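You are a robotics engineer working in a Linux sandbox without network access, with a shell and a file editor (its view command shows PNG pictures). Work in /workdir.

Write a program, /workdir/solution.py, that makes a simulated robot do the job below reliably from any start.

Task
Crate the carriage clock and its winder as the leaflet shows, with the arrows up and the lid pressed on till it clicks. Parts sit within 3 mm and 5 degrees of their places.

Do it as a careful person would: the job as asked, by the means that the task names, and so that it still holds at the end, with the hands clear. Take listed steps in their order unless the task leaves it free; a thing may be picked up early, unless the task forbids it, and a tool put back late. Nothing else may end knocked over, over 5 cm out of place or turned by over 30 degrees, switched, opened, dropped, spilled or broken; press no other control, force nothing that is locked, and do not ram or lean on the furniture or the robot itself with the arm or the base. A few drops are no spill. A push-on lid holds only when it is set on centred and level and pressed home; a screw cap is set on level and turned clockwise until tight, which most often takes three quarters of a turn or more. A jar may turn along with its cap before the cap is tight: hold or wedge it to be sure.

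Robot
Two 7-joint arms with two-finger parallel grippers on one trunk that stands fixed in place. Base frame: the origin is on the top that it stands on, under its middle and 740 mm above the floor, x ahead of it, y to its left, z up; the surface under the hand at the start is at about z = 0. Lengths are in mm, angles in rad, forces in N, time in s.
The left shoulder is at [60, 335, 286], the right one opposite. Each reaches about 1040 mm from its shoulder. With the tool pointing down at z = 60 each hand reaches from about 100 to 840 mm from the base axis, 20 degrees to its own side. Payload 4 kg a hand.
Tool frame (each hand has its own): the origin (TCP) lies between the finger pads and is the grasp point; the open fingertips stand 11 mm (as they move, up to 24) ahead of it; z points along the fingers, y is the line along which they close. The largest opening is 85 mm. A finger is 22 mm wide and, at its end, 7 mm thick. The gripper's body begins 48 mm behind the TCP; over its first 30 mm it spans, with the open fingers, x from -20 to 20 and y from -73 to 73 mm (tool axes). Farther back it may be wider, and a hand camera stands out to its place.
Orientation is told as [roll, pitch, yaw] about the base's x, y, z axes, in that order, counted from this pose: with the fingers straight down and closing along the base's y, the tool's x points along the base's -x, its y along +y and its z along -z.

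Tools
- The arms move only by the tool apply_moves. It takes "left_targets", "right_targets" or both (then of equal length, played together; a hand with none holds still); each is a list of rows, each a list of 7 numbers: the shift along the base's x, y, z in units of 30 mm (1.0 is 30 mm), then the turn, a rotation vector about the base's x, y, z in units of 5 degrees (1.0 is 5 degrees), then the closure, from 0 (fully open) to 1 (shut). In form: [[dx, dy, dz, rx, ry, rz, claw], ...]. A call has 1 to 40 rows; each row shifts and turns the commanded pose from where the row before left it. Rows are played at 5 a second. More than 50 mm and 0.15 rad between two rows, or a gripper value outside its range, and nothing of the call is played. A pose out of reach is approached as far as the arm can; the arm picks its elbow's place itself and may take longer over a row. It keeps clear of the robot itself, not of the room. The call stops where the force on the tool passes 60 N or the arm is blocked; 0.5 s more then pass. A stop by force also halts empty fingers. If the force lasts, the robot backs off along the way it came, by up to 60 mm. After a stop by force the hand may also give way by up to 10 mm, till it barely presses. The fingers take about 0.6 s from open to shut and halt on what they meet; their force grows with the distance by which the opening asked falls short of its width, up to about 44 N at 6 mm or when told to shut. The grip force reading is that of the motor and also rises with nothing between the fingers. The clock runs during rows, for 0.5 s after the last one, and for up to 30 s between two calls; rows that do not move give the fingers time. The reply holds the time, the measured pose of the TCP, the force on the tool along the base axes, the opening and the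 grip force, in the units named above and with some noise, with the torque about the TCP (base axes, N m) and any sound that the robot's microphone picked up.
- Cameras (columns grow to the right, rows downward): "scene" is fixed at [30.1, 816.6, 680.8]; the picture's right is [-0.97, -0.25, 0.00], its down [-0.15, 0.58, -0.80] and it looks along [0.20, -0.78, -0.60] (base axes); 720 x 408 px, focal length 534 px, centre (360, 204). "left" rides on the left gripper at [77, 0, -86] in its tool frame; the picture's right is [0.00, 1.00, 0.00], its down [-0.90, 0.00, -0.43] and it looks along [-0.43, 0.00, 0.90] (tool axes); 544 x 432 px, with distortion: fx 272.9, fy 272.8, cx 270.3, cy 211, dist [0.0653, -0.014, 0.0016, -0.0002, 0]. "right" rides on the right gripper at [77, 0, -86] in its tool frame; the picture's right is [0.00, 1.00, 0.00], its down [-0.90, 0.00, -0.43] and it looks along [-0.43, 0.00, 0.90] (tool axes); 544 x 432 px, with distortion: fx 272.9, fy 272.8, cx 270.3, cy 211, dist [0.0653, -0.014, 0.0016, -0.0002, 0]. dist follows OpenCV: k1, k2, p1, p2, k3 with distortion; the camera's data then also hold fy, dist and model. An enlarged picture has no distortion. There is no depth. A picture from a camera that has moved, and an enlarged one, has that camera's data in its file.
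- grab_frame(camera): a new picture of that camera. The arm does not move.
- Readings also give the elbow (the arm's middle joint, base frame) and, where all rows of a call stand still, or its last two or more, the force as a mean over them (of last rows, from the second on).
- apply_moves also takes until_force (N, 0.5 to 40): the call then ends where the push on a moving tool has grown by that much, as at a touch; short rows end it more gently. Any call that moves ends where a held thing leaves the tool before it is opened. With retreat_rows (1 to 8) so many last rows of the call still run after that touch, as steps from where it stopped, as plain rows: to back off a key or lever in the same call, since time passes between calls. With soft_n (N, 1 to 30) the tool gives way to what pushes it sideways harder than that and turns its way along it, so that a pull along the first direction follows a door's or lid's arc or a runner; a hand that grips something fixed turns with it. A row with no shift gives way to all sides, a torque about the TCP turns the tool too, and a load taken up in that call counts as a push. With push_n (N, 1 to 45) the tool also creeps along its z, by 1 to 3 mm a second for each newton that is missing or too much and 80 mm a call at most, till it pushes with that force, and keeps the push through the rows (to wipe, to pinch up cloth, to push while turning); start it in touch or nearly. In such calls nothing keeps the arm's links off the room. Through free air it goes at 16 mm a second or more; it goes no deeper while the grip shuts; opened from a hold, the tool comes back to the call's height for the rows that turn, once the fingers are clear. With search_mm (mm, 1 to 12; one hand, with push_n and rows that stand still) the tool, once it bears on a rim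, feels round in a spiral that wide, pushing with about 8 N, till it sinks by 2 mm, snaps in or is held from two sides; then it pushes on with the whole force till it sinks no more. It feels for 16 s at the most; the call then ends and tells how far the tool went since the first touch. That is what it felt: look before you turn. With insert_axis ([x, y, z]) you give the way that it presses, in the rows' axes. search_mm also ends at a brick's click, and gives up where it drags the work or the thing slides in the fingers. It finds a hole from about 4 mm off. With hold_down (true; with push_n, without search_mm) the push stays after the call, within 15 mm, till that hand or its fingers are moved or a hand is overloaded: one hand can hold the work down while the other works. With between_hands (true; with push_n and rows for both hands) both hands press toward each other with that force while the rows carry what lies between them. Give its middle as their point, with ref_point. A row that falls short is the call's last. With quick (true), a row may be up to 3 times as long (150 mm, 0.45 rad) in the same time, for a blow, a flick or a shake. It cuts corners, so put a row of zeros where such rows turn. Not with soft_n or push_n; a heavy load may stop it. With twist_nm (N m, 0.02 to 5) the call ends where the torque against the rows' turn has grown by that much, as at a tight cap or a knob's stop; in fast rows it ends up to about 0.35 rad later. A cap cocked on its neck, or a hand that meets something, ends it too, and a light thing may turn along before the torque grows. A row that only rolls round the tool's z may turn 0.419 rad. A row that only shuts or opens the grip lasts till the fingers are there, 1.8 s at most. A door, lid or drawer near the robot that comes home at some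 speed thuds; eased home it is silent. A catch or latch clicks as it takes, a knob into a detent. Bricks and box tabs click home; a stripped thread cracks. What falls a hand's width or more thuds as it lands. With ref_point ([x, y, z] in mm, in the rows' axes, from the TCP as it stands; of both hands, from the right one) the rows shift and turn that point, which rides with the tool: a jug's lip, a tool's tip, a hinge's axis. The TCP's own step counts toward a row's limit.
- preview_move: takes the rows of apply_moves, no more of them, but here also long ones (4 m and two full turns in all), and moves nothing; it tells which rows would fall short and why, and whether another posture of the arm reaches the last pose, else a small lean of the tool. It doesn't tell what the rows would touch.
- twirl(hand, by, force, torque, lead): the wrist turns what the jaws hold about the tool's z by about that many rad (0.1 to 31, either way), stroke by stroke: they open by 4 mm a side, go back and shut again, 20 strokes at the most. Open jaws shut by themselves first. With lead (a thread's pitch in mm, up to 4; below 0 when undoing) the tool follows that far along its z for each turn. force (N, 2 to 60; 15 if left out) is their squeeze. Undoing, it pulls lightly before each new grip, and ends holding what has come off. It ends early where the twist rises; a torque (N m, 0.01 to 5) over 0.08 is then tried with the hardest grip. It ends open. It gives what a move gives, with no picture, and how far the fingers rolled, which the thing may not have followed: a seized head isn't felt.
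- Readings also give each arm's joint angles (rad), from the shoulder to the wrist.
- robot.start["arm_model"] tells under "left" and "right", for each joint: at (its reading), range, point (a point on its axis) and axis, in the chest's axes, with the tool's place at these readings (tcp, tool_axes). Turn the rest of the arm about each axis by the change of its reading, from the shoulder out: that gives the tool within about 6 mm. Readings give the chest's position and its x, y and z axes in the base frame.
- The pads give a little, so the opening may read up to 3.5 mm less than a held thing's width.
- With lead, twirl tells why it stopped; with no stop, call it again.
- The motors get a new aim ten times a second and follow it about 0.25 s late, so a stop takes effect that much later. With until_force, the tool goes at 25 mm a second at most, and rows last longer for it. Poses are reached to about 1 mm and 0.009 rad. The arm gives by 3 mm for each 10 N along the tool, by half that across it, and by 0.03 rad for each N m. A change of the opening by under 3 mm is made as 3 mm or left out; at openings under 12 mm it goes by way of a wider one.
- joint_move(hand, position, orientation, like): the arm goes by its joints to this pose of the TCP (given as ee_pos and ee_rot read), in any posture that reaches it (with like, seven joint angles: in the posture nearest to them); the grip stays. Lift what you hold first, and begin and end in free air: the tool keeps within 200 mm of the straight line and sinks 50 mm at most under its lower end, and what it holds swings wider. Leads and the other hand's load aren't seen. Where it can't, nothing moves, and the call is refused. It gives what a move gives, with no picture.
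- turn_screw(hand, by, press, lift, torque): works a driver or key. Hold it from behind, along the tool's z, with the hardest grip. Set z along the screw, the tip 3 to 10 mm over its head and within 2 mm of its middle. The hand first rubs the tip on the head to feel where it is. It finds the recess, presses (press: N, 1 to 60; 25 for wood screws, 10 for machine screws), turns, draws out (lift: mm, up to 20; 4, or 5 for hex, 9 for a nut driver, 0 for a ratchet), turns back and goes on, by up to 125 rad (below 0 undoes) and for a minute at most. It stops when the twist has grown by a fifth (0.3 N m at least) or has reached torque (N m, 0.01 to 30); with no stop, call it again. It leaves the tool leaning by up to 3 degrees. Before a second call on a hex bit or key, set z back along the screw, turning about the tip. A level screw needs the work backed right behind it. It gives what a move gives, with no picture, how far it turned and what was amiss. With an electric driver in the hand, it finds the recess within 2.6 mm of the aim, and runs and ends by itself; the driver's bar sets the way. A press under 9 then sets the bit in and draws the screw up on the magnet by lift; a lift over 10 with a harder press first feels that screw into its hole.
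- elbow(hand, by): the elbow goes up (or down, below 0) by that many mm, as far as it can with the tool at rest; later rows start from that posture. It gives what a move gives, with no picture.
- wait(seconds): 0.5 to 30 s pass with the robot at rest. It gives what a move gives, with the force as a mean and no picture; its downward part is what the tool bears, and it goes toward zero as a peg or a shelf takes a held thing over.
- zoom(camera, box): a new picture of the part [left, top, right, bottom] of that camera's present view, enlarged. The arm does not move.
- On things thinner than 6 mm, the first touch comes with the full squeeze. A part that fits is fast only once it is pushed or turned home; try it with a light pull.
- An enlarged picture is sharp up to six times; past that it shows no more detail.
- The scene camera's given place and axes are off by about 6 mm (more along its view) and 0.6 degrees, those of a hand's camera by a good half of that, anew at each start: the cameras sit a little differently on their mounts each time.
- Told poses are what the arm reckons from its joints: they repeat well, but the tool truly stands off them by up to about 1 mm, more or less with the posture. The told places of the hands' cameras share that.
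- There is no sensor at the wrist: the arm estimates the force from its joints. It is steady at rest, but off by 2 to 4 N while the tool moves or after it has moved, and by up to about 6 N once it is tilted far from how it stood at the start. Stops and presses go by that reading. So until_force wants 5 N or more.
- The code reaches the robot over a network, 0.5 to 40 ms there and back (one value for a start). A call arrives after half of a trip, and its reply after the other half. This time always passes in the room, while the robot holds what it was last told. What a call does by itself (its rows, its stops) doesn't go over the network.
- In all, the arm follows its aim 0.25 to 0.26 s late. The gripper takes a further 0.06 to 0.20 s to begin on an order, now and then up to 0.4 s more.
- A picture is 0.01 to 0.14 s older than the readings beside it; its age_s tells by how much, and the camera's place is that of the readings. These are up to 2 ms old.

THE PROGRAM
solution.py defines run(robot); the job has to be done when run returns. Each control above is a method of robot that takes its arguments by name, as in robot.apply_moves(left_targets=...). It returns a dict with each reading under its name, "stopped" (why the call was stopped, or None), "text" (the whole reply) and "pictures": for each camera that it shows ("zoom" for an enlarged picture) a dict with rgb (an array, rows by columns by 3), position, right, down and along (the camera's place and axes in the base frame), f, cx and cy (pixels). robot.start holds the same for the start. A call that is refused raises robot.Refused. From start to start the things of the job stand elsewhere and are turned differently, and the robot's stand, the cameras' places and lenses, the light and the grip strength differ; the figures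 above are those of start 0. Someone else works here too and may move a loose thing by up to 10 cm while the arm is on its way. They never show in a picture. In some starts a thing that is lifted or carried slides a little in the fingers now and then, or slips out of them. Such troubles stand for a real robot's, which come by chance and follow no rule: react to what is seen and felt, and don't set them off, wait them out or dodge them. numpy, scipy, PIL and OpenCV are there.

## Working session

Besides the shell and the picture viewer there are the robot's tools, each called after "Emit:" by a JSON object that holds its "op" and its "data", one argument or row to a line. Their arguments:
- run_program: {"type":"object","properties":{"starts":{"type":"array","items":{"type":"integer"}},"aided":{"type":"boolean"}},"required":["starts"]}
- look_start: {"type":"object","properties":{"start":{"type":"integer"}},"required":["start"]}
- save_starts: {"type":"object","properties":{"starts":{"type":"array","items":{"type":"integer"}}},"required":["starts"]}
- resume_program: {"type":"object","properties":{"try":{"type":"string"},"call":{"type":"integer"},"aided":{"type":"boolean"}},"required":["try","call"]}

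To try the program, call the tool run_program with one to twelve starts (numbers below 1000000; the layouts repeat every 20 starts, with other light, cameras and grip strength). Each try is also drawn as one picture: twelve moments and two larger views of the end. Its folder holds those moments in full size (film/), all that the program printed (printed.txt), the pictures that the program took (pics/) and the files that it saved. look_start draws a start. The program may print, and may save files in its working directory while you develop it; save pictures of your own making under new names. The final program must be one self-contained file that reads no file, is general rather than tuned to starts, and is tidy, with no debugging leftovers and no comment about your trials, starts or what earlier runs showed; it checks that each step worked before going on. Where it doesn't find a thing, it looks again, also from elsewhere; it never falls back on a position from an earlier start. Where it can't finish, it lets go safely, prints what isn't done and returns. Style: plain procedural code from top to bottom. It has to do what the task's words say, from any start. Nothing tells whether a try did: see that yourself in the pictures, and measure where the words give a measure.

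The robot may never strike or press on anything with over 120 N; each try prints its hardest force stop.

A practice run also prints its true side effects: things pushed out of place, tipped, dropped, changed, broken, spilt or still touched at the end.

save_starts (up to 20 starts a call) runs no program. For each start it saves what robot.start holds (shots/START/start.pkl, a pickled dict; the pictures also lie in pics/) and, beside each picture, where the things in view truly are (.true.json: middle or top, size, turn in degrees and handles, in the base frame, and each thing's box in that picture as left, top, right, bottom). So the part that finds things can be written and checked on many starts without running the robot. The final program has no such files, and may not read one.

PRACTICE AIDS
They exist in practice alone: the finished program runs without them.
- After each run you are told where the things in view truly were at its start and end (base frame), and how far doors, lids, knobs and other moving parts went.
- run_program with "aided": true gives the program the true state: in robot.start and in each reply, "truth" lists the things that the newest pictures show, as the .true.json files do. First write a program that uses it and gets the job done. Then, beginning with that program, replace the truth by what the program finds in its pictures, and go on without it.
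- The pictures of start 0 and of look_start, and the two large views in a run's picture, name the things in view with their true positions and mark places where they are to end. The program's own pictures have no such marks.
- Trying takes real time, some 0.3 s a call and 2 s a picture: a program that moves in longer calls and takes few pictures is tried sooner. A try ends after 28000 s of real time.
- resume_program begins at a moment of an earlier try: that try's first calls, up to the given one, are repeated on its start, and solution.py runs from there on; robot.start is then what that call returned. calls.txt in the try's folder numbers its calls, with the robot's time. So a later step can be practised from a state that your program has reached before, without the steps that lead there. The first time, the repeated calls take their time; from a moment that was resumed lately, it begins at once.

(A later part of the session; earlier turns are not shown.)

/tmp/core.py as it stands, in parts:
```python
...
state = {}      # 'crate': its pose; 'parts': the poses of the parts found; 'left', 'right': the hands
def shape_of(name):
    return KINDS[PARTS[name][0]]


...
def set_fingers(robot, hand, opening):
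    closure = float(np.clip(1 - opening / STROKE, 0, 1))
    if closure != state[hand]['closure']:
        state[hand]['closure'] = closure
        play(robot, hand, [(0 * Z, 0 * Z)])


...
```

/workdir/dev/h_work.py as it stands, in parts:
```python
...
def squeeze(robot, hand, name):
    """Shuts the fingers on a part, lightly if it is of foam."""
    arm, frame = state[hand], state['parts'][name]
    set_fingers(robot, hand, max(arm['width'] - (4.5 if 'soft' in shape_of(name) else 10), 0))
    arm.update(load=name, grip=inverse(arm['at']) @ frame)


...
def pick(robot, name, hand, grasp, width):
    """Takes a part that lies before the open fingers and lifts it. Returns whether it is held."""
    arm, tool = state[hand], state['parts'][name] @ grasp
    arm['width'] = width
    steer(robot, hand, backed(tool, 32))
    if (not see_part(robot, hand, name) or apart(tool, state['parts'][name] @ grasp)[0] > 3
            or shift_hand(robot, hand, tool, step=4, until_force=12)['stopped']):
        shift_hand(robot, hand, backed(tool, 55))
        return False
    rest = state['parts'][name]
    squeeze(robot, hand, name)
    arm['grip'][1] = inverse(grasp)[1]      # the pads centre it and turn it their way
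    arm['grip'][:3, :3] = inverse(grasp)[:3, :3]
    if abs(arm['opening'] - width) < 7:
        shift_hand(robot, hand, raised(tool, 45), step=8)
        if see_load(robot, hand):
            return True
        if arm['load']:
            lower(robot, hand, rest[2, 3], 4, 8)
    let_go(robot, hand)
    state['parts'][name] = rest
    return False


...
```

```bash
cd /workdir; cat dev/x_log.py dev/y_off.py dev/lg dev/vs dev/mk.sh dev/x_res.py /tmp/short.py; ls; ls tries 2>/dev/null | tail -20
```

```text
# ======== development logging
import pickle, time
np.set_printoptions(precision=2,suppress=True,linewidth=200)
LOG=open('log.txt','w',buffering=1); CL={'n':0,'t':0,'v':0,'res':[]}
def brief(T): return np.r_[T[:3,3],Rotation.from_matrix(T[:3,:3]).as_euler('xyz',degrees=True)].round(2)
def loc(T): return brief(inverse(state['crate'])@T) if state.get('crate') is not None else brief(T)
def log(*a): print(f"[{CL['n']} {CL['t']:.0f}]",*a,file=LOG)
class Spy:
    def __init__(s,r): s.r=r; s.start=r.start; s.Refused=r.Refused
    def __getattr__(s,k):
        def f(**kw):
            CL['n']+=1
            try: r=getattr(s.r,k)(**kw)
            except s.Refused as e: log('REFUSED',k,str(e)[:200]); raise
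            CL['t']=r.get('t',CL['t'])
            if k not in('zoom','grab_frame'):
                h=kw.get('hand') or ('left' if 'left_targets' in kw else 'right')
                extra=[l[:150] for l in r['text'].split('\n') if l and not l.startswith(('left_','right_','chest','t:','left joints','right joints','stops so far','Played','played','Pictures','pictures'))]
                p=np.array(r[h+'_ee_pos']); p=carry(inverse(state['crate']),p) if state.get('crate') is not None else p
                log('   ',k[:5],h[0],p.round(1),'F',r[h+'_contact_force'],'o',r[h+'_opening'],{a:b for a,b in kw.items() if a in('until_force','push_n')} or '','STOP'*bool(r['stopped']),extra or '')
            return r
        return f
def wrap(name,show):
    f=globals()[name]
    def g(*a,**k):
        t=time.process_time(); r=f(*a,**k); m=show(r,*a,**k)
        if m is not None: log(name,m,f'{time.process_time()-t:.1f}s' if time.process_time()-t>1 else '')
        return r
    globals()[name]=g
def _look(v,robot,hand,points=None):
    CL['v']+=1; v['id']=CL['v']
    q=dict(v,rgb=cv2.imencode('.jpg',v['rgb'].astype(np.uint8),[1,96,cv2.IMWRITE_JPEG_SAMPLING_FACTOR,cv2.IMWRITE_JPEG_SAMPLING_FACTOR_444])[1].ravel(),who=hand,state={k:({a:b for a,b in x.items() if a!='lens'} if k in HANDS else x) for k,x in state.items()})
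    pickle.dump(q,open(f"v{CL['v']:03d}.pkl",'wb'))
wrap('look',_look)
FITS=[]
def _fit(r,views,shape,frame,spread,blockers,pivot=None,roam=True):
    import sys
    who=sys._getframe(2).f_code.co_name
    if who=='refit': who=sys._getframe(4).f_code.co_name
    if who in('search','<listcomp>','calibrate') or who=='right_way_round' and (r[1]<.45 or shape['size'][2]>5): return None
    FITS.append(dict(who=who,views=[v.get('id') for v in views],shape={k:shape[k] for k in('size','solids','edges')},frame=frame,spread=spread,blockers=blockers.astype(np.float32),pivot=pivot,result=r))
    if sys._getframe(2).f_code.co_name=='refit': CL['tries']=CL.get('tries',[])+[(len(FITS)-1,round(float(r[1]),2),r[2],r[0])]; CL['who']=who; CL['from']=frame; return None
    return f"#{len(FITS)-1} {who} v{[v.get('id') for v in views]} sup {r[1]:.2f} n {r[2]} d {np.round(apart(frame,r[0]),2)} {loc(r[0])}"
wrap('fit',_fit)
def _refit(r,views,name,*a):
    T=CL.pop('tries'); P=state['parts'][name]; k=[t for t in T if t[3] is P] or T
    return f"#{k[0][0]} {CL['who']} v{[v.get('id') for v in views]} {'' if r else 'UNSEEN '}sup {[t[1] for t in T]} n {k[0][2]} d {np.round(apart(CL['from'],P),1)} {loc(P).round(1)}"
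wrap('refit',_refit)
wrap('search',lambda r,views,shape,b:f"{shape['size']} v{[v.get('id') for v in views]} {r[1]:.2f} {loc(r[0])}")
wrap('calibrate',lambda r,robot,hand:f"{hand} {r}")
wrap('plan',lambda r,name:f"{name} n {len(r[0])} final {r[1]} "+(f"{r[0][0][0]} w {r[0][0][2]} o {r[0][0][3]} slant {slant(state['parts'][name]@r[0][0][1]):.0f}/{slant(r[0][0][4]@r[0][0][1]):.0f} goal {loc(r[0][0][4])}" if r[0] else ''))
wrap('travel',lambda r,*a:None if r else 'FAILED')
wrap('lower',lambda r,robot,hand,h,*a:f"to {h:.1f} F {state[hand]['force']} o {state[hand]['opening']} part {loc(state[hand]['at']@state[hand]['grip']).round(1)}")
for _n in ('inspect','pick','slides_in','drops_on','clicks_home','pressed_down'): wrap(_n,lambda r,*a,**k:f"-> {r}")
def _mp(r,robot,name,skip):
    CL['res'].append(name.replace('foam ','').replace(' panel','').replace('post ','p')+':'+r[0]); return f"{name} ==> {r}"
wrap('move_part',_mp)
_run=run
def run(robot):
    try: _run(Spy(robot))
    finally:
        pickle.dump(FITS,open('fits.pkl','wb')); print(' '.join(CL['res']),'t',round(CL['t']),'pics',CL['v'],'cpu',round(time.process_time()))
# offline helpers
import pickle,glob,json,time,sys
from PIL import Image
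np.set_printoptions(precision=2,suppress=True,linewidth=170)
NONE=np.zeros((0,15))
def load(f,opening=None):
    q=pickle.load(open(f,'rb'))
    if 'at' in q: 
        v=dict(q); v['rgb']=(cv2.imdecode(q['rgb'],1) if q['rgb'].ndim==1 else q['rgb']).astype(np.float32); return v
    v=dict(q); v.update(rgb=q['rgb'].astype(np.float32),at=pose(q['position'],np.c_[q['right'],q['down'],q['along']]),centre=np.array([q['cx'],q['cy']]))
    v['hand']=moved(q['tool'][None],gripper(opening))[0] if opening is not None else NONE
    return v
def draw(v,items,zoom=2,blockers=NONE,gain=1.):
    im=cv2.resize(np.clip(v['rgb']*gain,0,255).astype(np.uint8),None,fx=zoom,fy=zoom,interpolation=cv2.INTER_CUBIC)
    for sh,fr,col in items:
        p,_=seen_edges(v,sh,fr,np.vstack([blockers,v['hand']]))
        for u in project(v,p)[0]: cv2.circle(im,tuple(int(round(c*8)) for c in (u+.5)*zoom-.5),10,col,-1,cv2.LINE_AA,3)
    return im
def sheet(ims,cols,out='/tmp/m1.png'):
    h=max(i.shape[0] for i in ims); w=max(i.shape[1] for i in ims); M=np.zeros((h*((len(ims)+cols-1)//cols),w*cols,3),np.uint8)
    for k,i in enumerate(ims): M[k//cols*h:k//cols*h+i.shape[0],k%cols*w:k%cols*w+i.shape[1]]=i
    Image.fromarray(M).save(out)
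def brief(T): return np.r_[T[:3,3],Rotation.from_matrix(T[:3,:3]).as_euler('xyz',degrees=True)].round(2)
def truths(s):
    T=[]
    for c in ('scene','left','right'): T+=json.load(open(f'/workdir/shots/{s%20}/pics/000_{c}.true.json'))['things']
    return {t['name']:t for t in T}
def view_of(run,i): return load(glob.glob(f'/workdir/runs/{run}*/v{i:03d}.pkl')[0])
def fits_of(run): return pickle.load(open(glob.glob(f'/workdir/runs/{run}*/fits.pkl')[0],'rb'))
def restore(v):
    state.clear(); state.update(v['state'])
def showfit(run,k,zoom=1,which=None):
    f=fits_of(run)[k]; sh=f['shape']
    return [draw(view_of(run,i),[(sh,f['result'][0],(255,0,255))],zoom,f['blockers']) for i in f['views'][which or slice(None)]]
def prof(v,frame,a,b,w=(0,0,0),thr=4,res=0.05):
    from scipy.ndimage import gaussian_filter1d as g
    from scipy.signal import find_peaks
    a=np.array(a,float);b=np.array(b,float);L=np.linalg.norm(b-a);s=np.arange(0,L,res); acc=0
    for k in np.linspace(-1,1,15):
        u=project(v,carry(frame,a+np.outer(s/L,b-a)+k*np.array(w)))[0]
        acc=acc+cv2.remap(v['rgb'],u[None].astype(np.float32),None,cv2.INTER_CUBIC)[0]/15
    d=g(acc,0.12/res,axis=0,order=1)/res; m=np.linalg.norm(d,axis=1)
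    pk,_=find_peaks(m,height=thr,prominence=thr); i=np.argmax(abs(b-a))
    return [(round(float((a+(b-a)*s[k]/L)[i]),2),int(np.sign(d[k].sum())*m[k])) for k in pk]
def ortho(v,frame,o,u,w,U,W,res=8,gain=1.,tick=5):
    a,b=np.meshgrid(np.arange(U[0],U[1],1/res),np.arange(W[1],W[0],-1/res))
    P=np.array(o,float)+a[...,None]*np.array(u)+b[...,None]*np.array(w)
    im=np.clip(gain*cv2.remap(v['rgb'],project(v,carry(frame,P))[0].astype(np.float32),None,cv2.INTER_CUBIC),0,255).astype(np.uint8)
    for x in range(int(np.ceil(U[0]/tick))*tick,int(U[1]),tick):
        for y in range(int(np.ceil(W[0]/tick))*tick,int(W[1]),tick):
            cv2.circle(im,(int((x-U[0])*res),int((W[1]-y)*res)),2 if x%(2*tick)==0 and y%(2*tick)==0 else 1,(0,255,255) if x*y else (255,0,0),-1)
    return im
#!/bin/bash
# lg RUN [from-regex] [lines] [all]
f=$(ls -d /workdir/runs/$1*/log.txt | head -1)
if [ -n "$4" ]; then cat $f; else grep -v "^\[[0-9 ]*\]     \(joint\|apply\).* o [0-9.]* *\({[^}]*}\)\? *$" $f; fi | sed -n "/${2:-.}/,\$p" | sed 's/  */ /g; s/\[ /[/g; s/ \]/]/g; s/\. / /g' | cut -c1-190 | head -${3:-60}
#!/usr/bin/env python3
# vs RUN cols id id ... (fK = fit K first view)
import sys
exec(open('/tmp/off.py').read())
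run,cols=sys.argv[1],int(sys.argv[2]); ims=[]
for a in sys.argv[3:]:
    if a[0]=='f': ims+=showfit(run,int(a[1:]),1,slice(0,1))
    elif a[0]=='F': ims+=showfit(run,int(a[1:]),1)
    else: ims.append(np.clip(view_of(run,int(a))['rgb'],0,255).astype(np.uint8))
sheet(ims,cols)
#!/bin/bash
export LC_ALL=C; cd /workdir; cat dev/[a-h]*_*.py > /tmp/core.py; cat /tmp/core.py dev/y_off.py > /tmp/off.py; cat /tmp/core.py dev/x_log.py $1 > solution.py

def resume_state(robot,run,vid):
    import glob
    q=pickle.load(open(glob.glob(f'/workdir/runs/{run}*/v{vid:03d}.pkl')[0],'rb'))
    state.clear(); state.update(q['state'])
    for h in HANDS:
        p=robot.grab_frame(camera=h)['pictures'][h]
        state[h]['lens']=dict(rgb=p['rgb'],f=p['f'],centre=np.array([p['cx'],p['cy']]))
    note(robot.start)

_install=install
def install(robot,name):
    return _install(robot,name) if name in ('foam bed','winder','clock','foam cap') else True
dev
pics
runs
shots
solution.py
start0
```

```bash
cd /workdir; python - <<'E'
import re
p='dev/h_work.py'; s=open(p).read()
s=s.replace('''    """Shuts the fingers on a part, lightly if it is of foam."""
    arm, frame = state[hand], state['parts'][name]
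    set_fingers(robot, hand, max(arm['width'] - (4.5 if 'soft' in shape_of(name) else 10), 0))''','''    """Shuts the fingers on a part, lightly if they span a block of foam, which would buckle."""
    arm, frame = state[hand], state['parts'][name]
    set_fingers(robot, hand, max(arm['width'] - (4.5 if 'soft' in shape_of(name) and arm['width'] > 30 else 10), 0))''')
s=s.replace("if abs(arm['opening'] - width) < 7:","if -9 < arm['opening'] - width < 7:")
open(p,'w').write(s)
E
bash dev/mk.sh; ls runs | tail; dev/lg 031_start46 "winder ==>" 90
```

```text
028_start42
029_start42
030_start40
030_start42
030_start49
031_start43
031_start46
031_start47
031_start51
032_start47
[201 288] move_part winder ==> placed 
[206 301] search (62, 40, 72) v[67, 68] 0.51 [-495.44 -27.82 18.96 89.79 -0.4 114.95] 2.7s
[206 301] fit #69 right_way_round v[68] sup 0.52 n 63 d [0.71 0.06] [-495.18 -27.71 18.71 -89.82 0.31 -65.04] 
[206 301] fit #70 right_way_round v[67] sup 0.70 n 63 d [0.3 0.05] [-498.22 -28.93 18.82 90.18 0.19 -64.95] 
[206 301] fit #71 right_way_round v[67] sup 0.61 n 63 d [0.48 0.06] [-498.37 -29.02 18.72 -90.18 -0.22 115.] 
[206 301] inspect -> True 3.9s
[206 301] plan clock n 90 final False left w 62 o 84.0 slant 0/0 goal [180 -20 34 90 0 89.96] 2.0s
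[209 314] refit #72 see_part v[69] sup [0.96] n 282 d [0.3 0.3] [-497.7 -28.8 19 89.9 0.2 -64.7] 
[215 320] refit #73 see_part v[70] sup [0.96] n 280 d [0.2 0.2] [-497.5 -28.7 19.1 89.7 0.3 -64.8] 
[219 325] refit #75 see_load v[71] sup [0.44, 0.88, 0.9] n 278 d [2.3 4.8] [-498.6 -29.2 61.9 85.1 0.6 -64.2] 
[219 325] pick -> True 
[223 335] refit #78 see_load v[72] sup [0.86, 0.88, 0.88] n 278 d [0.1 0.4] [179.6 -20.1 68.6 90.3 -0.2 89.5] 
[229 342] lower to 40.0 F [0.5 0.3 -0.9] o 62.0 part [180.1 -19.8 40.4 90 -0.1 90.2] 
[230 345] lower to 32.0 F [-0.8 0.5 2.] o 62.0 part [179.9 -19.4 33.8 90.2 -0.1 90.] 
[232 347] move_part clock ==> lost 3.6s
[236 355] search (62, 40, 72) v[73, 74] 0.61 [180.72 -19.76 32.91 90.24 -0.12 89.93] 2.8s
[236 355] fit #80 right_way_round v[73] sup 0.76 n 69 d [0.23 0.11] [180.2 -19.7 33.29 90.36 -0.11 90.09] 
[236 355] fit #81 right_way_round v[73] sup 0.57 n 69 d [0.38 0.05] [180.72 -19.77 33 -90.49 0.07 -89.98] 
[236 355] inspect -> True 4.1s
[236 355] plan clock n 5 final False left w 62 o 70.0 slant 45/45 goal [-380 -0 50 0 0 89.96] 
[239 365] refit #82 see_part v[75] sup [0.86, 0.87, 0.87, 0.84] n 261 d [0.4 0.4] [180.5 -19.5 32.8 90.9 -0 90.2] 
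[245 371] refit #86 see_part v[76] sup [0.84, 0.85, 0.85, 0.85] n 251 d [0.3 0.4] [180.7 -19.5 33 91.2 0 89.9] 
[249 376] refit #90 see_load v[77] sup [0.84, 0.84, 0.84, 0.71] n 234 d [0.5 0.2] [180.4 -19.5 76.8 91.1 -0.1 89.8] 
[249 376] pick -> True 
[249 376] travel FAILED 4.2s
[250 376] refit #94 see_load v[78] sup [0.88, 0.86, 0.72] n 250 d [0.3 0.3] [180.2 -19.4 76.6 91.2 -0.4 89.6] 
[250 376] travel FAILED 4.5s
[251 376] refit #97 see_load v[79] sup [0.86, 0.85, 0.86, 0.77] n 253 d [0.1 0.2] [180.1 -19.4 76.6 91.1 -0.6 89.6] 
[251 376] travel FAILED 4.5s
[252 376] refit #101 see_load v[80] sup [0.88, 0.83, 0.8] n 258 d [0.2 0.2] [180 -19.4 76.4 91.3 -0.6 89.7] 
[253 392] lower to 56.0 F [-1.8 0.4 -0.8] o 64.0 part [179.7 -19.8 56.6 91.3 -0.6 89.7] 
[254 394] lower to 48.0 F [-1.9 0.7 -0.1] o 64.0 part [180.2 -20 47.8 91.3 -0.6 89.7] 
[256 396] move_part clock ==> lost 14.6s
[260 401] search (62, 40, 72) v[81, 82] 0.54 [180.12 -20.22 32.82 90.39 0.73 89.76] 2.8s
[262 410] search (62, 40, 72) v[81, 82, 83] 0.54 [180.17 -20.07 32.46 90.27 0.44 89.87] 5.6s
[264 424] search (62, 40, 72) v[81, 82, 83, 84] 0.54 [180.12 -20.12 32.01 90.17 0.08 89.87] 9.2s
[264 424] fit #104 right_way_round v[84] sup 0.48 n 75 d [1.35 0.13] [182.04 -18.5 34.23 -89.31 -0.95 179.9] 
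[264 424] inspect -> False 22.6s
[266 439] search (62, 40, 72) v[85] 0.63 [182.35 -20.18 32.68 86.54 1.93 88.97] 1.0s
[270 449] search (62, 40, 72) v[86, 87] 0.61 [180.16 -20.16 33.3 90.25 -0.28 89.53] 2.8s
[270 449] fit #105 right_way_round v[86] sup 0.84 n 69 d [0.38 0.14] [179.49 -19.93 33.76 90.38 -0.2 89.72] 
[270 449] fit #106 right_way_round v[86] sup 0.56 n 69 d [0.46 0.05] [180.19 -20.18 33.36 -90.55 0.19 -90.37] 
[270 449] inspect -> True 4.0s
[270 449] plan clock n 10 final False left w 62 o 70.0 slant 46/45 goal [-380 -0 50 0 0 89.96] 
[273 458] refit #107 see_part v[88] sup [0.87, 0.85, 0.88] n 260 d [0.6 0.6] [179.7 -20.2 33 91.1 -0.1 89.7] 
[279 464] refit #110 see_part v[89] sup [0.89, 0.89, 0.86] n 227 d [0.4 0.2] [180 -20.1 33.1 91.3 -0 89.6] 
[283 469] refit #113 see_load v[90] sup [0.86, 0.86, 0.78] n 258 d [0.4 0.3] [179.5 -19.9 77.6 90.8 -0.5 89.6] 
[283 469] pick -> True 
[283 469] travel FAILED 4.1s
[284 469] refit #116 see_load v[91] sup [0.83, 0.82, 0.83, 0.77] n 258 d [0.1 0.1] [179.4 -19.9 77.6 90.9 -0.7 89.6] 
[284 469] travel FAILED 4.1s
[285 469] refit #120 see_load v[92] sup [0.82, 0.84, 0.75, 0.73] n 258 d [0.3 0.2] [179.2 -19.8 77.4 91 -0.6 89.7] 
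[285 469] travel FAILED 4.0s
[286 469] refit #124 see_load v[93] sup [0.82, 0.82, 0.85, 0.79] n 258 d [0.2 0.2] [179.1 -19.8 77.2 91.2 -0.6 89.8] 
[287 484] lower to 56.0 F [-0.8 -0.3 -2.1] o 63.6 part [179.2 -19.8 56.1 91.3 -0.6 89.7] 
[288 486] lower to 48.0 F [-3.5 0.4 -1.5] o 63.6 part [178.9 -19.9 48.3 91.3 -0.5 89.8] 
[290 489] move_part clock ==> lost 13.5s
[294 494] search (62, 40, 72) v[94, 95] 0.55 [179.55 -19.61 32.6 90.54 0.41 89.57] 2.7s
[296 502] search (62, 40, 72) v[94, 95, 96] 0.53 [179.54 -19.69 32.48 90.48 -0.39 89.61] 5.8s
[298 516] search (62, 40, 72) v[94, 95, 96, 97] 0.53 [179.53 -19.7 32.54 90.43 -0.36 89.67] 8.8s
[298 516] fit #128 right_way_round v[97] sup 0.53 n 69 d [1.13 0.13] [181.22 -17.11 33.27 -90.02 -1 179.66] 
[298 516] inspect -> False 22.2s
[300 530] search (62, 40, 72) v[98] 0.70 [177.42 -20.01 33.03 93.71 -1.91 -90.96] 1.1s
[304 542] search (62, 40, 72) v[99, 100] 0.60 [175.84 -20.14 32.04 88.79 0.14 -90.26] 2.6s
[304 542] fit #129 right_way_round v[100] sup 0.66 n 69 d [0.39 0.13] [179.45 -20.37 33.1 90.45 -0.05 89.6] 
[304 542] fit #130 right_way_round v[100] sup 0.50 n 69 d [0.36 0.05] [179.49 -20.25 33.07 -90.45 0.08 -90.32] 
[304 542] inspect -> True 4.0s
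[304 542] plan clock n 10 final False left w 62 o 70.0 slant 45/45 goal [-380 -0 50 0 0 89.96] 
[307 557] refit #131 see_part v[101] sup [0.87, 0.88, 0.88] n 261 d [0.3 0.6] [179 -20.1 32.8 91 0 89.7] 
[313 563] refit #134 see_part v[102] sup [0.85, 0.85, 0.85, 0.86] n 251 d [0.4 0.2] [179.4 -20.1 32.9 91.2 -0 89.6] 
[317 568] refit #138 see_load v[103] sup [0.84, 0.8, 0.82, 0.8] n 258 d [0.4 0.2] [178.5 -19.6 77 91.3 -0.1 89.6] 
[317 568] pick -> True 
[317 568] travel FAILED 5.7s
[318 568] refit #142 see_load v[104] sup [0.81, 0.81, 0.85, 0.81] n 258 d [0.2 0.3] [178.3 -19.6 76.9 91.5 -0 89.8] 
[318 568] travel FAILED 5.5s
[319 568] refit #146 see_load v[105] sup [0.78, 0.78, 0.79, 0.74] n 258 d [0.2 0.2] [178.2 -19.6 76.8 91.6 -0.1 89.8] 
[319 568] travel FAILED 5.6s
[320 568] refit #150 see_load v[106] sup [0.8, 0.8, 0.79, 0.75] n 258 d [0.1 0.1] [178.1 -19.6 76.7 91.7 -0.1 89.8] 
[321 587] lower to 56.0 F [-1.7 1.4 -1.8] o 63.6 part [178.1 -19.7 55.8 91.7 -0 89.9] 
[322 589] lower to 48.0 F [-2.4 0.8 -0.4] o 63.1 part [178.5 -19.9 48.2 91.7 -0 89.9] 
[324 592] move_part clock ==> lost 18.3s
[328 597] search (62, 40, 72) v[107, 108] 0.53 [176.05 -19.72 33.24 89.8 -0.99 -90.19] 2.7s
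[330 606] search (62, 40, 72) v[107, 108, 109] 0.51 [179.07 -19.82 33.09 90.06 0.15 89.83] 5.9s
[332 620] search (62, 40, 72) v[107, 108, 109, 110] 0.52 [176 -19.87 32.64 90.06 0.23 -90.18] 9.3s
[332 620] fit #154 right_way_round v[110] sup 0.48 n 75 d [1.39 0.14] [180.86 -18.26 34.69 -89.58 -0.72 179.75] 
[332 620] inspect -> False 22.7s
[334 635] search (62, 40, 72) v[111] 0.67 [180.35 -20.88 33.9 87.44 0.53 89.21] 1.1s
[338 645] search (62, 40, 72) v[112, 113] 0.62 [176.1 -20.08 33.05 89.79 0.15 -90.27] 3.0s
[338 645] fit #155 right_way_round v[112] sup 0.88 n 69 d [0.12 0.09] [178.73 -19.92 33.29 90.39 -0.11 89.87] 
[338 645] fit #156 right_way_round v[112] sup 0.71 n 69 d [0.54 0.05] [179.21 -19.96 33.06 -90.45 0.08 -90.18] 
```

```bash
cd /workdir; dev/lg 031_start43 "winder ==>" 50; grep -h "==>" runs/031_start51*/log.txt runs/031_start47*/log.txt | cut -c1-80
```

```text
[91 128] move_part winder ==> placed 
[98 140] search (62, 40, 72) v[30, 31] 0.35 [-357.74 213.83 18.86 90.27 0.77 -9.68] 2.3s
[101 150] search (62, 40, 72) v[30, 31, 32] 0.39 [-358.3 214.65 16.21 90.16 -0.09 -9.73] 4.5s
[101 150] fit #19 right_way_round v[32] sup 0.50 n 69 d [1.56 0.08] [-354.06 215.19 17.38 -90.38 -0.49 80.17] 
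[104 162] search (62, 40, 72) v[30, 31, 32, 33] 0.39 [-358.54 214.75 16.48 90.07 0.23 -9.63] 6.8s
[104 162] fit #20 right_way_round v[32] sup 0.48 n 67 d [0.56 0.09] [-355.46 215.33 15.32 -89.47 -0.19 80.11] 
[104 162] inspect -> False 18.6s
[107 178] search (62, 40, 72) v[34] 0.34 [-358.99 211.53 37.11 10.09 -2.94 81.64] 
[109 181] search (62, 40, 72) v[35] 0.44 [-358.42 215.54 19.6 94.11 1.46 -9.84] 1.2s
[114 200] search (62, 40, 72) v[36, 37] 0.51 [-357.46 217.05 18.36 90.08 -0.37 170.05] 2.6s
[116 206] search (62, 40, 72) v[36, 37, 38] 0.48 [-358.13 214.23 18.09 89.97 -0.88 -9.99] 4.5s
[116 206] fit #21 right_way_round v[38] sup 0.64 n 69 d [0.82 0.11] [-361.35 214.6 17.99 -88.82 -0.32 -99.75] 
[119 219] search (62, 40, 72) v[36, 37, 38, 39] 0.51 [-357.5 217.03 18.2 90.18 0.87 170.1] 7.2s
[119 219] fit #22 right_way_round v[39] sup 0.59 n 69 d [0.47 0.04] [-357.24 212.43 21.43 -90.79 0.92 80.05] 
[119 219] fit #23 right_way_round v[38] sup 0.81 n 69 d [2.03 0.24] [-358.61 212.1 22.62 -88.31 -0.92 -99.91] 
[119 219] inspect -> False 19.6s
[122 233] search (62, 40, 72) v[40] 0.45 [-356.32 211.01 36.97 -4.97 3.02 -99.51] 1.1s
[129 248] search (62, 40, 72) v[41, 42] 0.53 [-358.31 215.06 17.33 90.82 -0.1 -9.87] 3.1s
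[129 248] fit #24 right_way_round v[41] sup 0.47 n 63 d [0.57 0.05] [-358.73 214.03 18.43 -90.53 -0.23 170.28] 
[131 254] search (62, 40, 72) v[41, 42, 43] 0.48 [-358.02 214.25 18.24 90.6 0.11 -10.06] 5.0s
[131 254] fit #25 right_way_round v[41] sup 0.47 n 63 d [0.57 0.05] [-358.91 214.06 18.39 -90.45 -0.42 170.18] 
[133 265] search (62, 40, 72) v[41, 42, 43, 44] 0.50 [-358.35 214.38 17.93 90.36 -1.53 -10.25] 9.2s
[133 265] fit #26 right_way_round v[44] sup 0.55 n 69 d [1.39 0.38] [-357.22 213.02 18.24 91.69 0.25 -100.19] 
[133 265] fit #27 right_way_round v[44] sup 0.73 n 69 d [0.89 0.07] [-355.22 212.94 19.27 -91.3 -0.25 79.77] 
[133 265] inspect -> False 23.0s
[136 281] search (62, 40, 72) v[45] 0.41 [-358.59 214.62 17.5 92.02 0.16 -10.11] 1.1s
[42 62] move_part foam bed ==> lost 
[57 80] move_part foam bed ==> lost 
[79 109] move_part foam bed ==> lost 
[105 142] move_part foam bed ==> lost 
[131 184] move_part foam bed ==> lost 
[171 244] move_part foam bed ==> again 1.4s
[201 272] move_part foam bed ==> placed 
[233 309] move_part winder ==> placed 
[272 368] move_part clock ==> placed 1.9s
[312 429] move_part foam cap ==> placed 
[42 70] move_part foam bed ==> lost 
[68 108] move_part foam bed ==> lost 
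[93 140] move_part foam bed ==> lost 
[127 184] move_part foam bed ==> placed 1.1s
[160 221] move_part winder ==> placed 
[195 270] move_part clock ==> placed 1.4s
[233 317] move_part foam cap ==> placed 
```

```bash
cd /workdir; dev/vs 031_start46 3 67 68 73 74 81 82; cp /tmp/m1.png /tmp/m2.png; dev/vs 031_start43 3 30 31 36 37 38 39; cat /tmp/t3.py; cat dev/y_fake.py
```

```text
exec(open('/tmp/off.py').read()); exec(open('/workdir/dev/y_fake.py').read())
S=pickle.load(open('/workdir/dev/survey.pkl','rb'))
TN={'foam bed':'foam bed','clock':'carriage clock','foam cap':'foam cap','lid':'crate lid'}
for n in map(int,sys.argv[1].split(',')):
    T=truths(n); begin(Fake(n%20)); set_crate(pose((*T['crate base']['centre'][:2],34))@spin(-90))
    V=[dict(v,rgb=v['rgb'].astype(np.float32)) for v in S[n]] if n in S else None
    if V: find_leaflet(V[3:6]); print('leaflet',(state['leaflet'][0,:4]).round(),T['crate leaflet']['centre'])
    for k,tn in TN.items():
        t=T[tn]; F=pose(t['centre'])@spin(t['yaw'])
        if t['tilt'] and not V: F=resting(shape_of(k),(F@spin(t['tilt'],X))[None])[0]
        elif t['tilt']:
            F=max((search([v],shape_of(k),things([k])) for v in V[2:7]),key=lambda e:e[1])[0]
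        state['parts'][k]=F
    out=[]
    for name in list(PARTS)[1:]:
        t=time.time()
        for k in range(3):
            f,final=plan(name)
            if not f: out.append(f'{name}: NONE'); break
            h,g,w,o,G=f[0]; state['busy']=h
            sl=slant(state['parts'][name]@g),slant(G@g)
            if max(sl)>5 or not final or o<w+22 and o<85: out.append(f'{name}: {h[0]} w{w} o{o} {sl[0]:.0f}/{sl[1]:.0f} {"" if final else "spot "+str(brief(inverse(state["crate"])@G).round())} {time.time()-t:.1f}s')
            state['parts'][name]=G
            if final: break
    print(n,' | '.join(out))
# kinematic stand-in for the robot, for smoke tests
class Fake:
    class Refused(Exception): pass
    def __init__(s,n):
        s.start=pickle.load(open(f'/workdir/shots/{n}/start.pkl','rb')); T=[]
        for c in ('scene','left','right'): T+=json.load(open(f'/workdir/shots/{n}/pics/000_{c}.true.json'))['things']
        s.start['truth']=T; s.r={k:v for k,v in s.start.items()}; s.r.update(stopped=None,text=''); s.t=0; s.n=0
    def put(s,h,T):
        s.r[h+'_ee_pos']=T[:3,3].tolist(); s.r[h+'_ee_rot']=Rotation.from_matrix(T[:3,:3]@DOWN).as_euler('xyz').tolist(); s.r[h+'_joint angles']=posture(h,T[None])[0][0].tolist(); s.n+=1; s.r['t']=round(s.t,1); return dict(s.r)
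    def joint_move(s,hand,position,like,orientation):
        s.t+=0.8+np.abs(np.array(like)-s.r[hand+'_joint angles']).max()/0.49
        return s.put(hand,pose(position,Rotation.from_euler('xyz',orientation).as_matrix()@DOWN))
    def apply_moves(s,**kw):
        h='left' if 'left_targets' in kw else 'right'; T=pose(s.r[h+'_ee_pos'],Rotation.from_euler('xyz',s.r[h+'_ee_rot']).as_matrix()@DOWN)
        for row in kw[h+'_targets']: T=pose(T[:3,3]+30*np.array(row[:3]),turn(np.radians(5*np.array(row[3:6])))@T[:3,:3]); s.t+=.2
        s.t+=.5; s.r[h+'_opening']=85*(1-row[6]); return s.put(h,T)
    def zoom(s,camera,box): return dict(pictures=dict(zoom=s.start['pictures'][camera]))
```

View /tmp/m2.png

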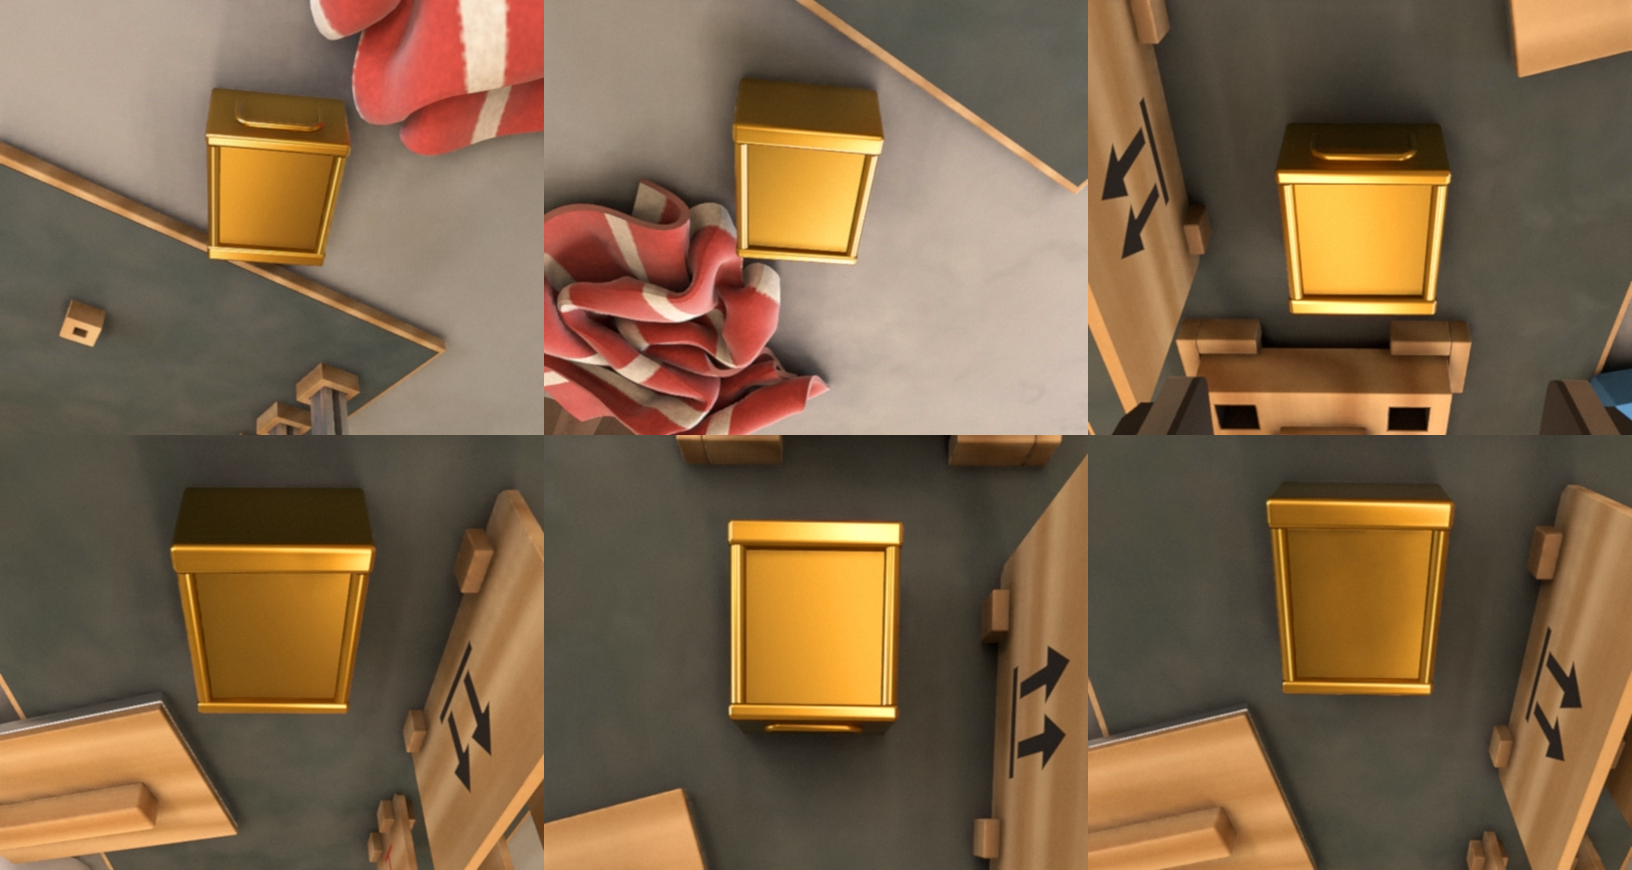

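View /tmp/m1.png

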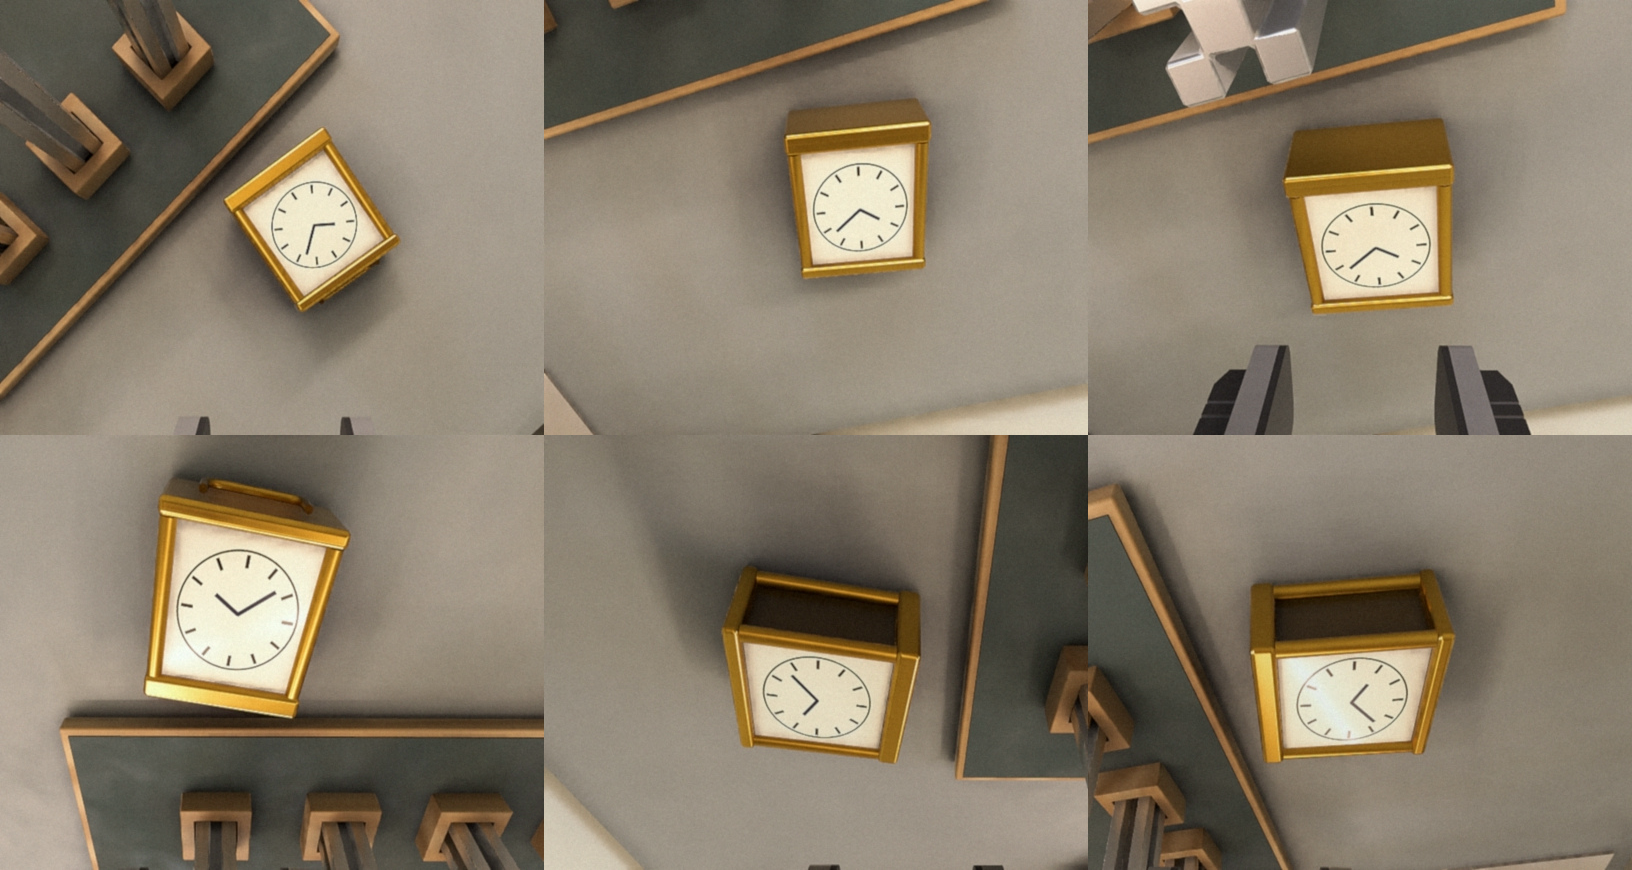

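```bash
cd /workdir; grep -H "search (62, 40, 72) v\[[0-9]*, " runs/0*/log.txt | sed 's/  */ /g; s/runs.//; s/.log.txt//' | awk '{print $1,$0}' | cut -d' ' -f2- | cut -c1-130 | awk -F: '{c[$1]++; if (c[$1]<=2) print}' | head -70
```

```text
015_start49:[235 267] search (62, 40, 72) v[60, 61] 0.48 [-284.27 25.99 50.83 -1.27 1.49 178.92] 2.4s
018_start40:[165 231] search (62, 40, 72) v[40, 41] 0.45 [-384.48 144.38 49.69 0.43 2.38 1.14] 2.0s
018_start40:[202 292] search (62, 40, 72) v[50, 51] 0.00 [62.4 25.25 61.56 -0.65 21.41 1.03] 
018_start42:[155 263] search (62, 40, 72) v[37, 38] 0.45 [-301.02 148.27 50.28 -0.03 0.81 170.58] 1.7s
018_start49:[90 136] search (62, 40, 72) v[24, 25] 0.52 [-284.51 26.66 51.08 -1.38 1.24 -179.24] 1.8s
018_start49:[130 205] search (62, 40, 72) v[34, 35] 0.07 [102.41 30.53 47.95 -59.78 83.35 121.4 ] 
022_start40:[168 222] search (62, 40, 72) v[56, 57] 0.45 [-382.83 143.88 50.45 0.49 -1.07 -177.34] 1.7s
024_start40:[158 202] search (62, 40, 72) v[54, 55] 0.45 [-384.63 144.98 50.21 0.79 2.43 1.39] 2.9s
024_start42:[106 160] search (62, 40, 72) v[32, 33] 0.47 [-300.58 149.04 49.11 0.11 0.53 170.5 ] 2.1s
024_start49:[99 139] search (62, 40, 72) v[31, 32] 0.52 [-284.84 26.71 51.44 1.68 -0.49 0.61] 2.2s
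025_start40:[106 160] search (62, 40, 72) v[31, 32] 0.46 [-382.68 144.82 50.44 0.61 -0.8 -176.53] 2.1s
025_start42:[126 201] search (62, 40, 72) v[38, 39] 0.47 [-301.76 148.89 50.3 0.18 1.05 170.58] 2.0s
025_start49:[90 131] search (62, 40, 72) v[28, 29] 0.52 [-285.55 26.8 51.63 1.8 0.64 0.48] 1.9s
030_start40:[98 140] search (62, 40, 72) v[30, 31] 0.47 [-382.32 144.58 50.49 0.03 0.31 2.03] 2.0s
030_start42:[101 156] search (62, 40, 72) v[30, 31] 0.45 [-300.27 150.33 49.51 1.65 -0.63 -9.96] 2.1s
030_start49:[87 128] search (62, 40, 72) v[28, 29] 0.52 [-284.66 26.69 51.42 1.69 -1.18 0.76] 2.0s
031_start43:[98 140] search (62, 40, 72) v[30, 31] 0.35 [-357.74 213.83 18.86 90.27 0.77 -9.68] 2.3s
031_start43:[101 150] search (62, 40, 72) v[30, 31, 32] 0.39 [-358.3 214.65 16.21 90.16 -0.09 -9.73] 4.5s
031_start46:[206 301] search (62, 40, 72) v[67, 68] 0.51 [-495.44 -27.82 18.96 89.79 -0.4 114.95] 2.7s
031_start46:[236 355] search (62, 40, 72) v[73, 74] 0.61 [180.72 -19.76 32.91 90.24 -0.12 89.93] 2.8s
031_start47:[164 228] search (62, 40, 72) v[53, 54] 0.44 [-342.29 -22.69 49.92 1.67 -2.34 72.45] 3.1s
031_start51:[237 317] search (62, 40, 72) v[83, 84] 0.45 [-469.81 39.89 42.9 -2.02 -18.1 -20.26] 2.8s
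```

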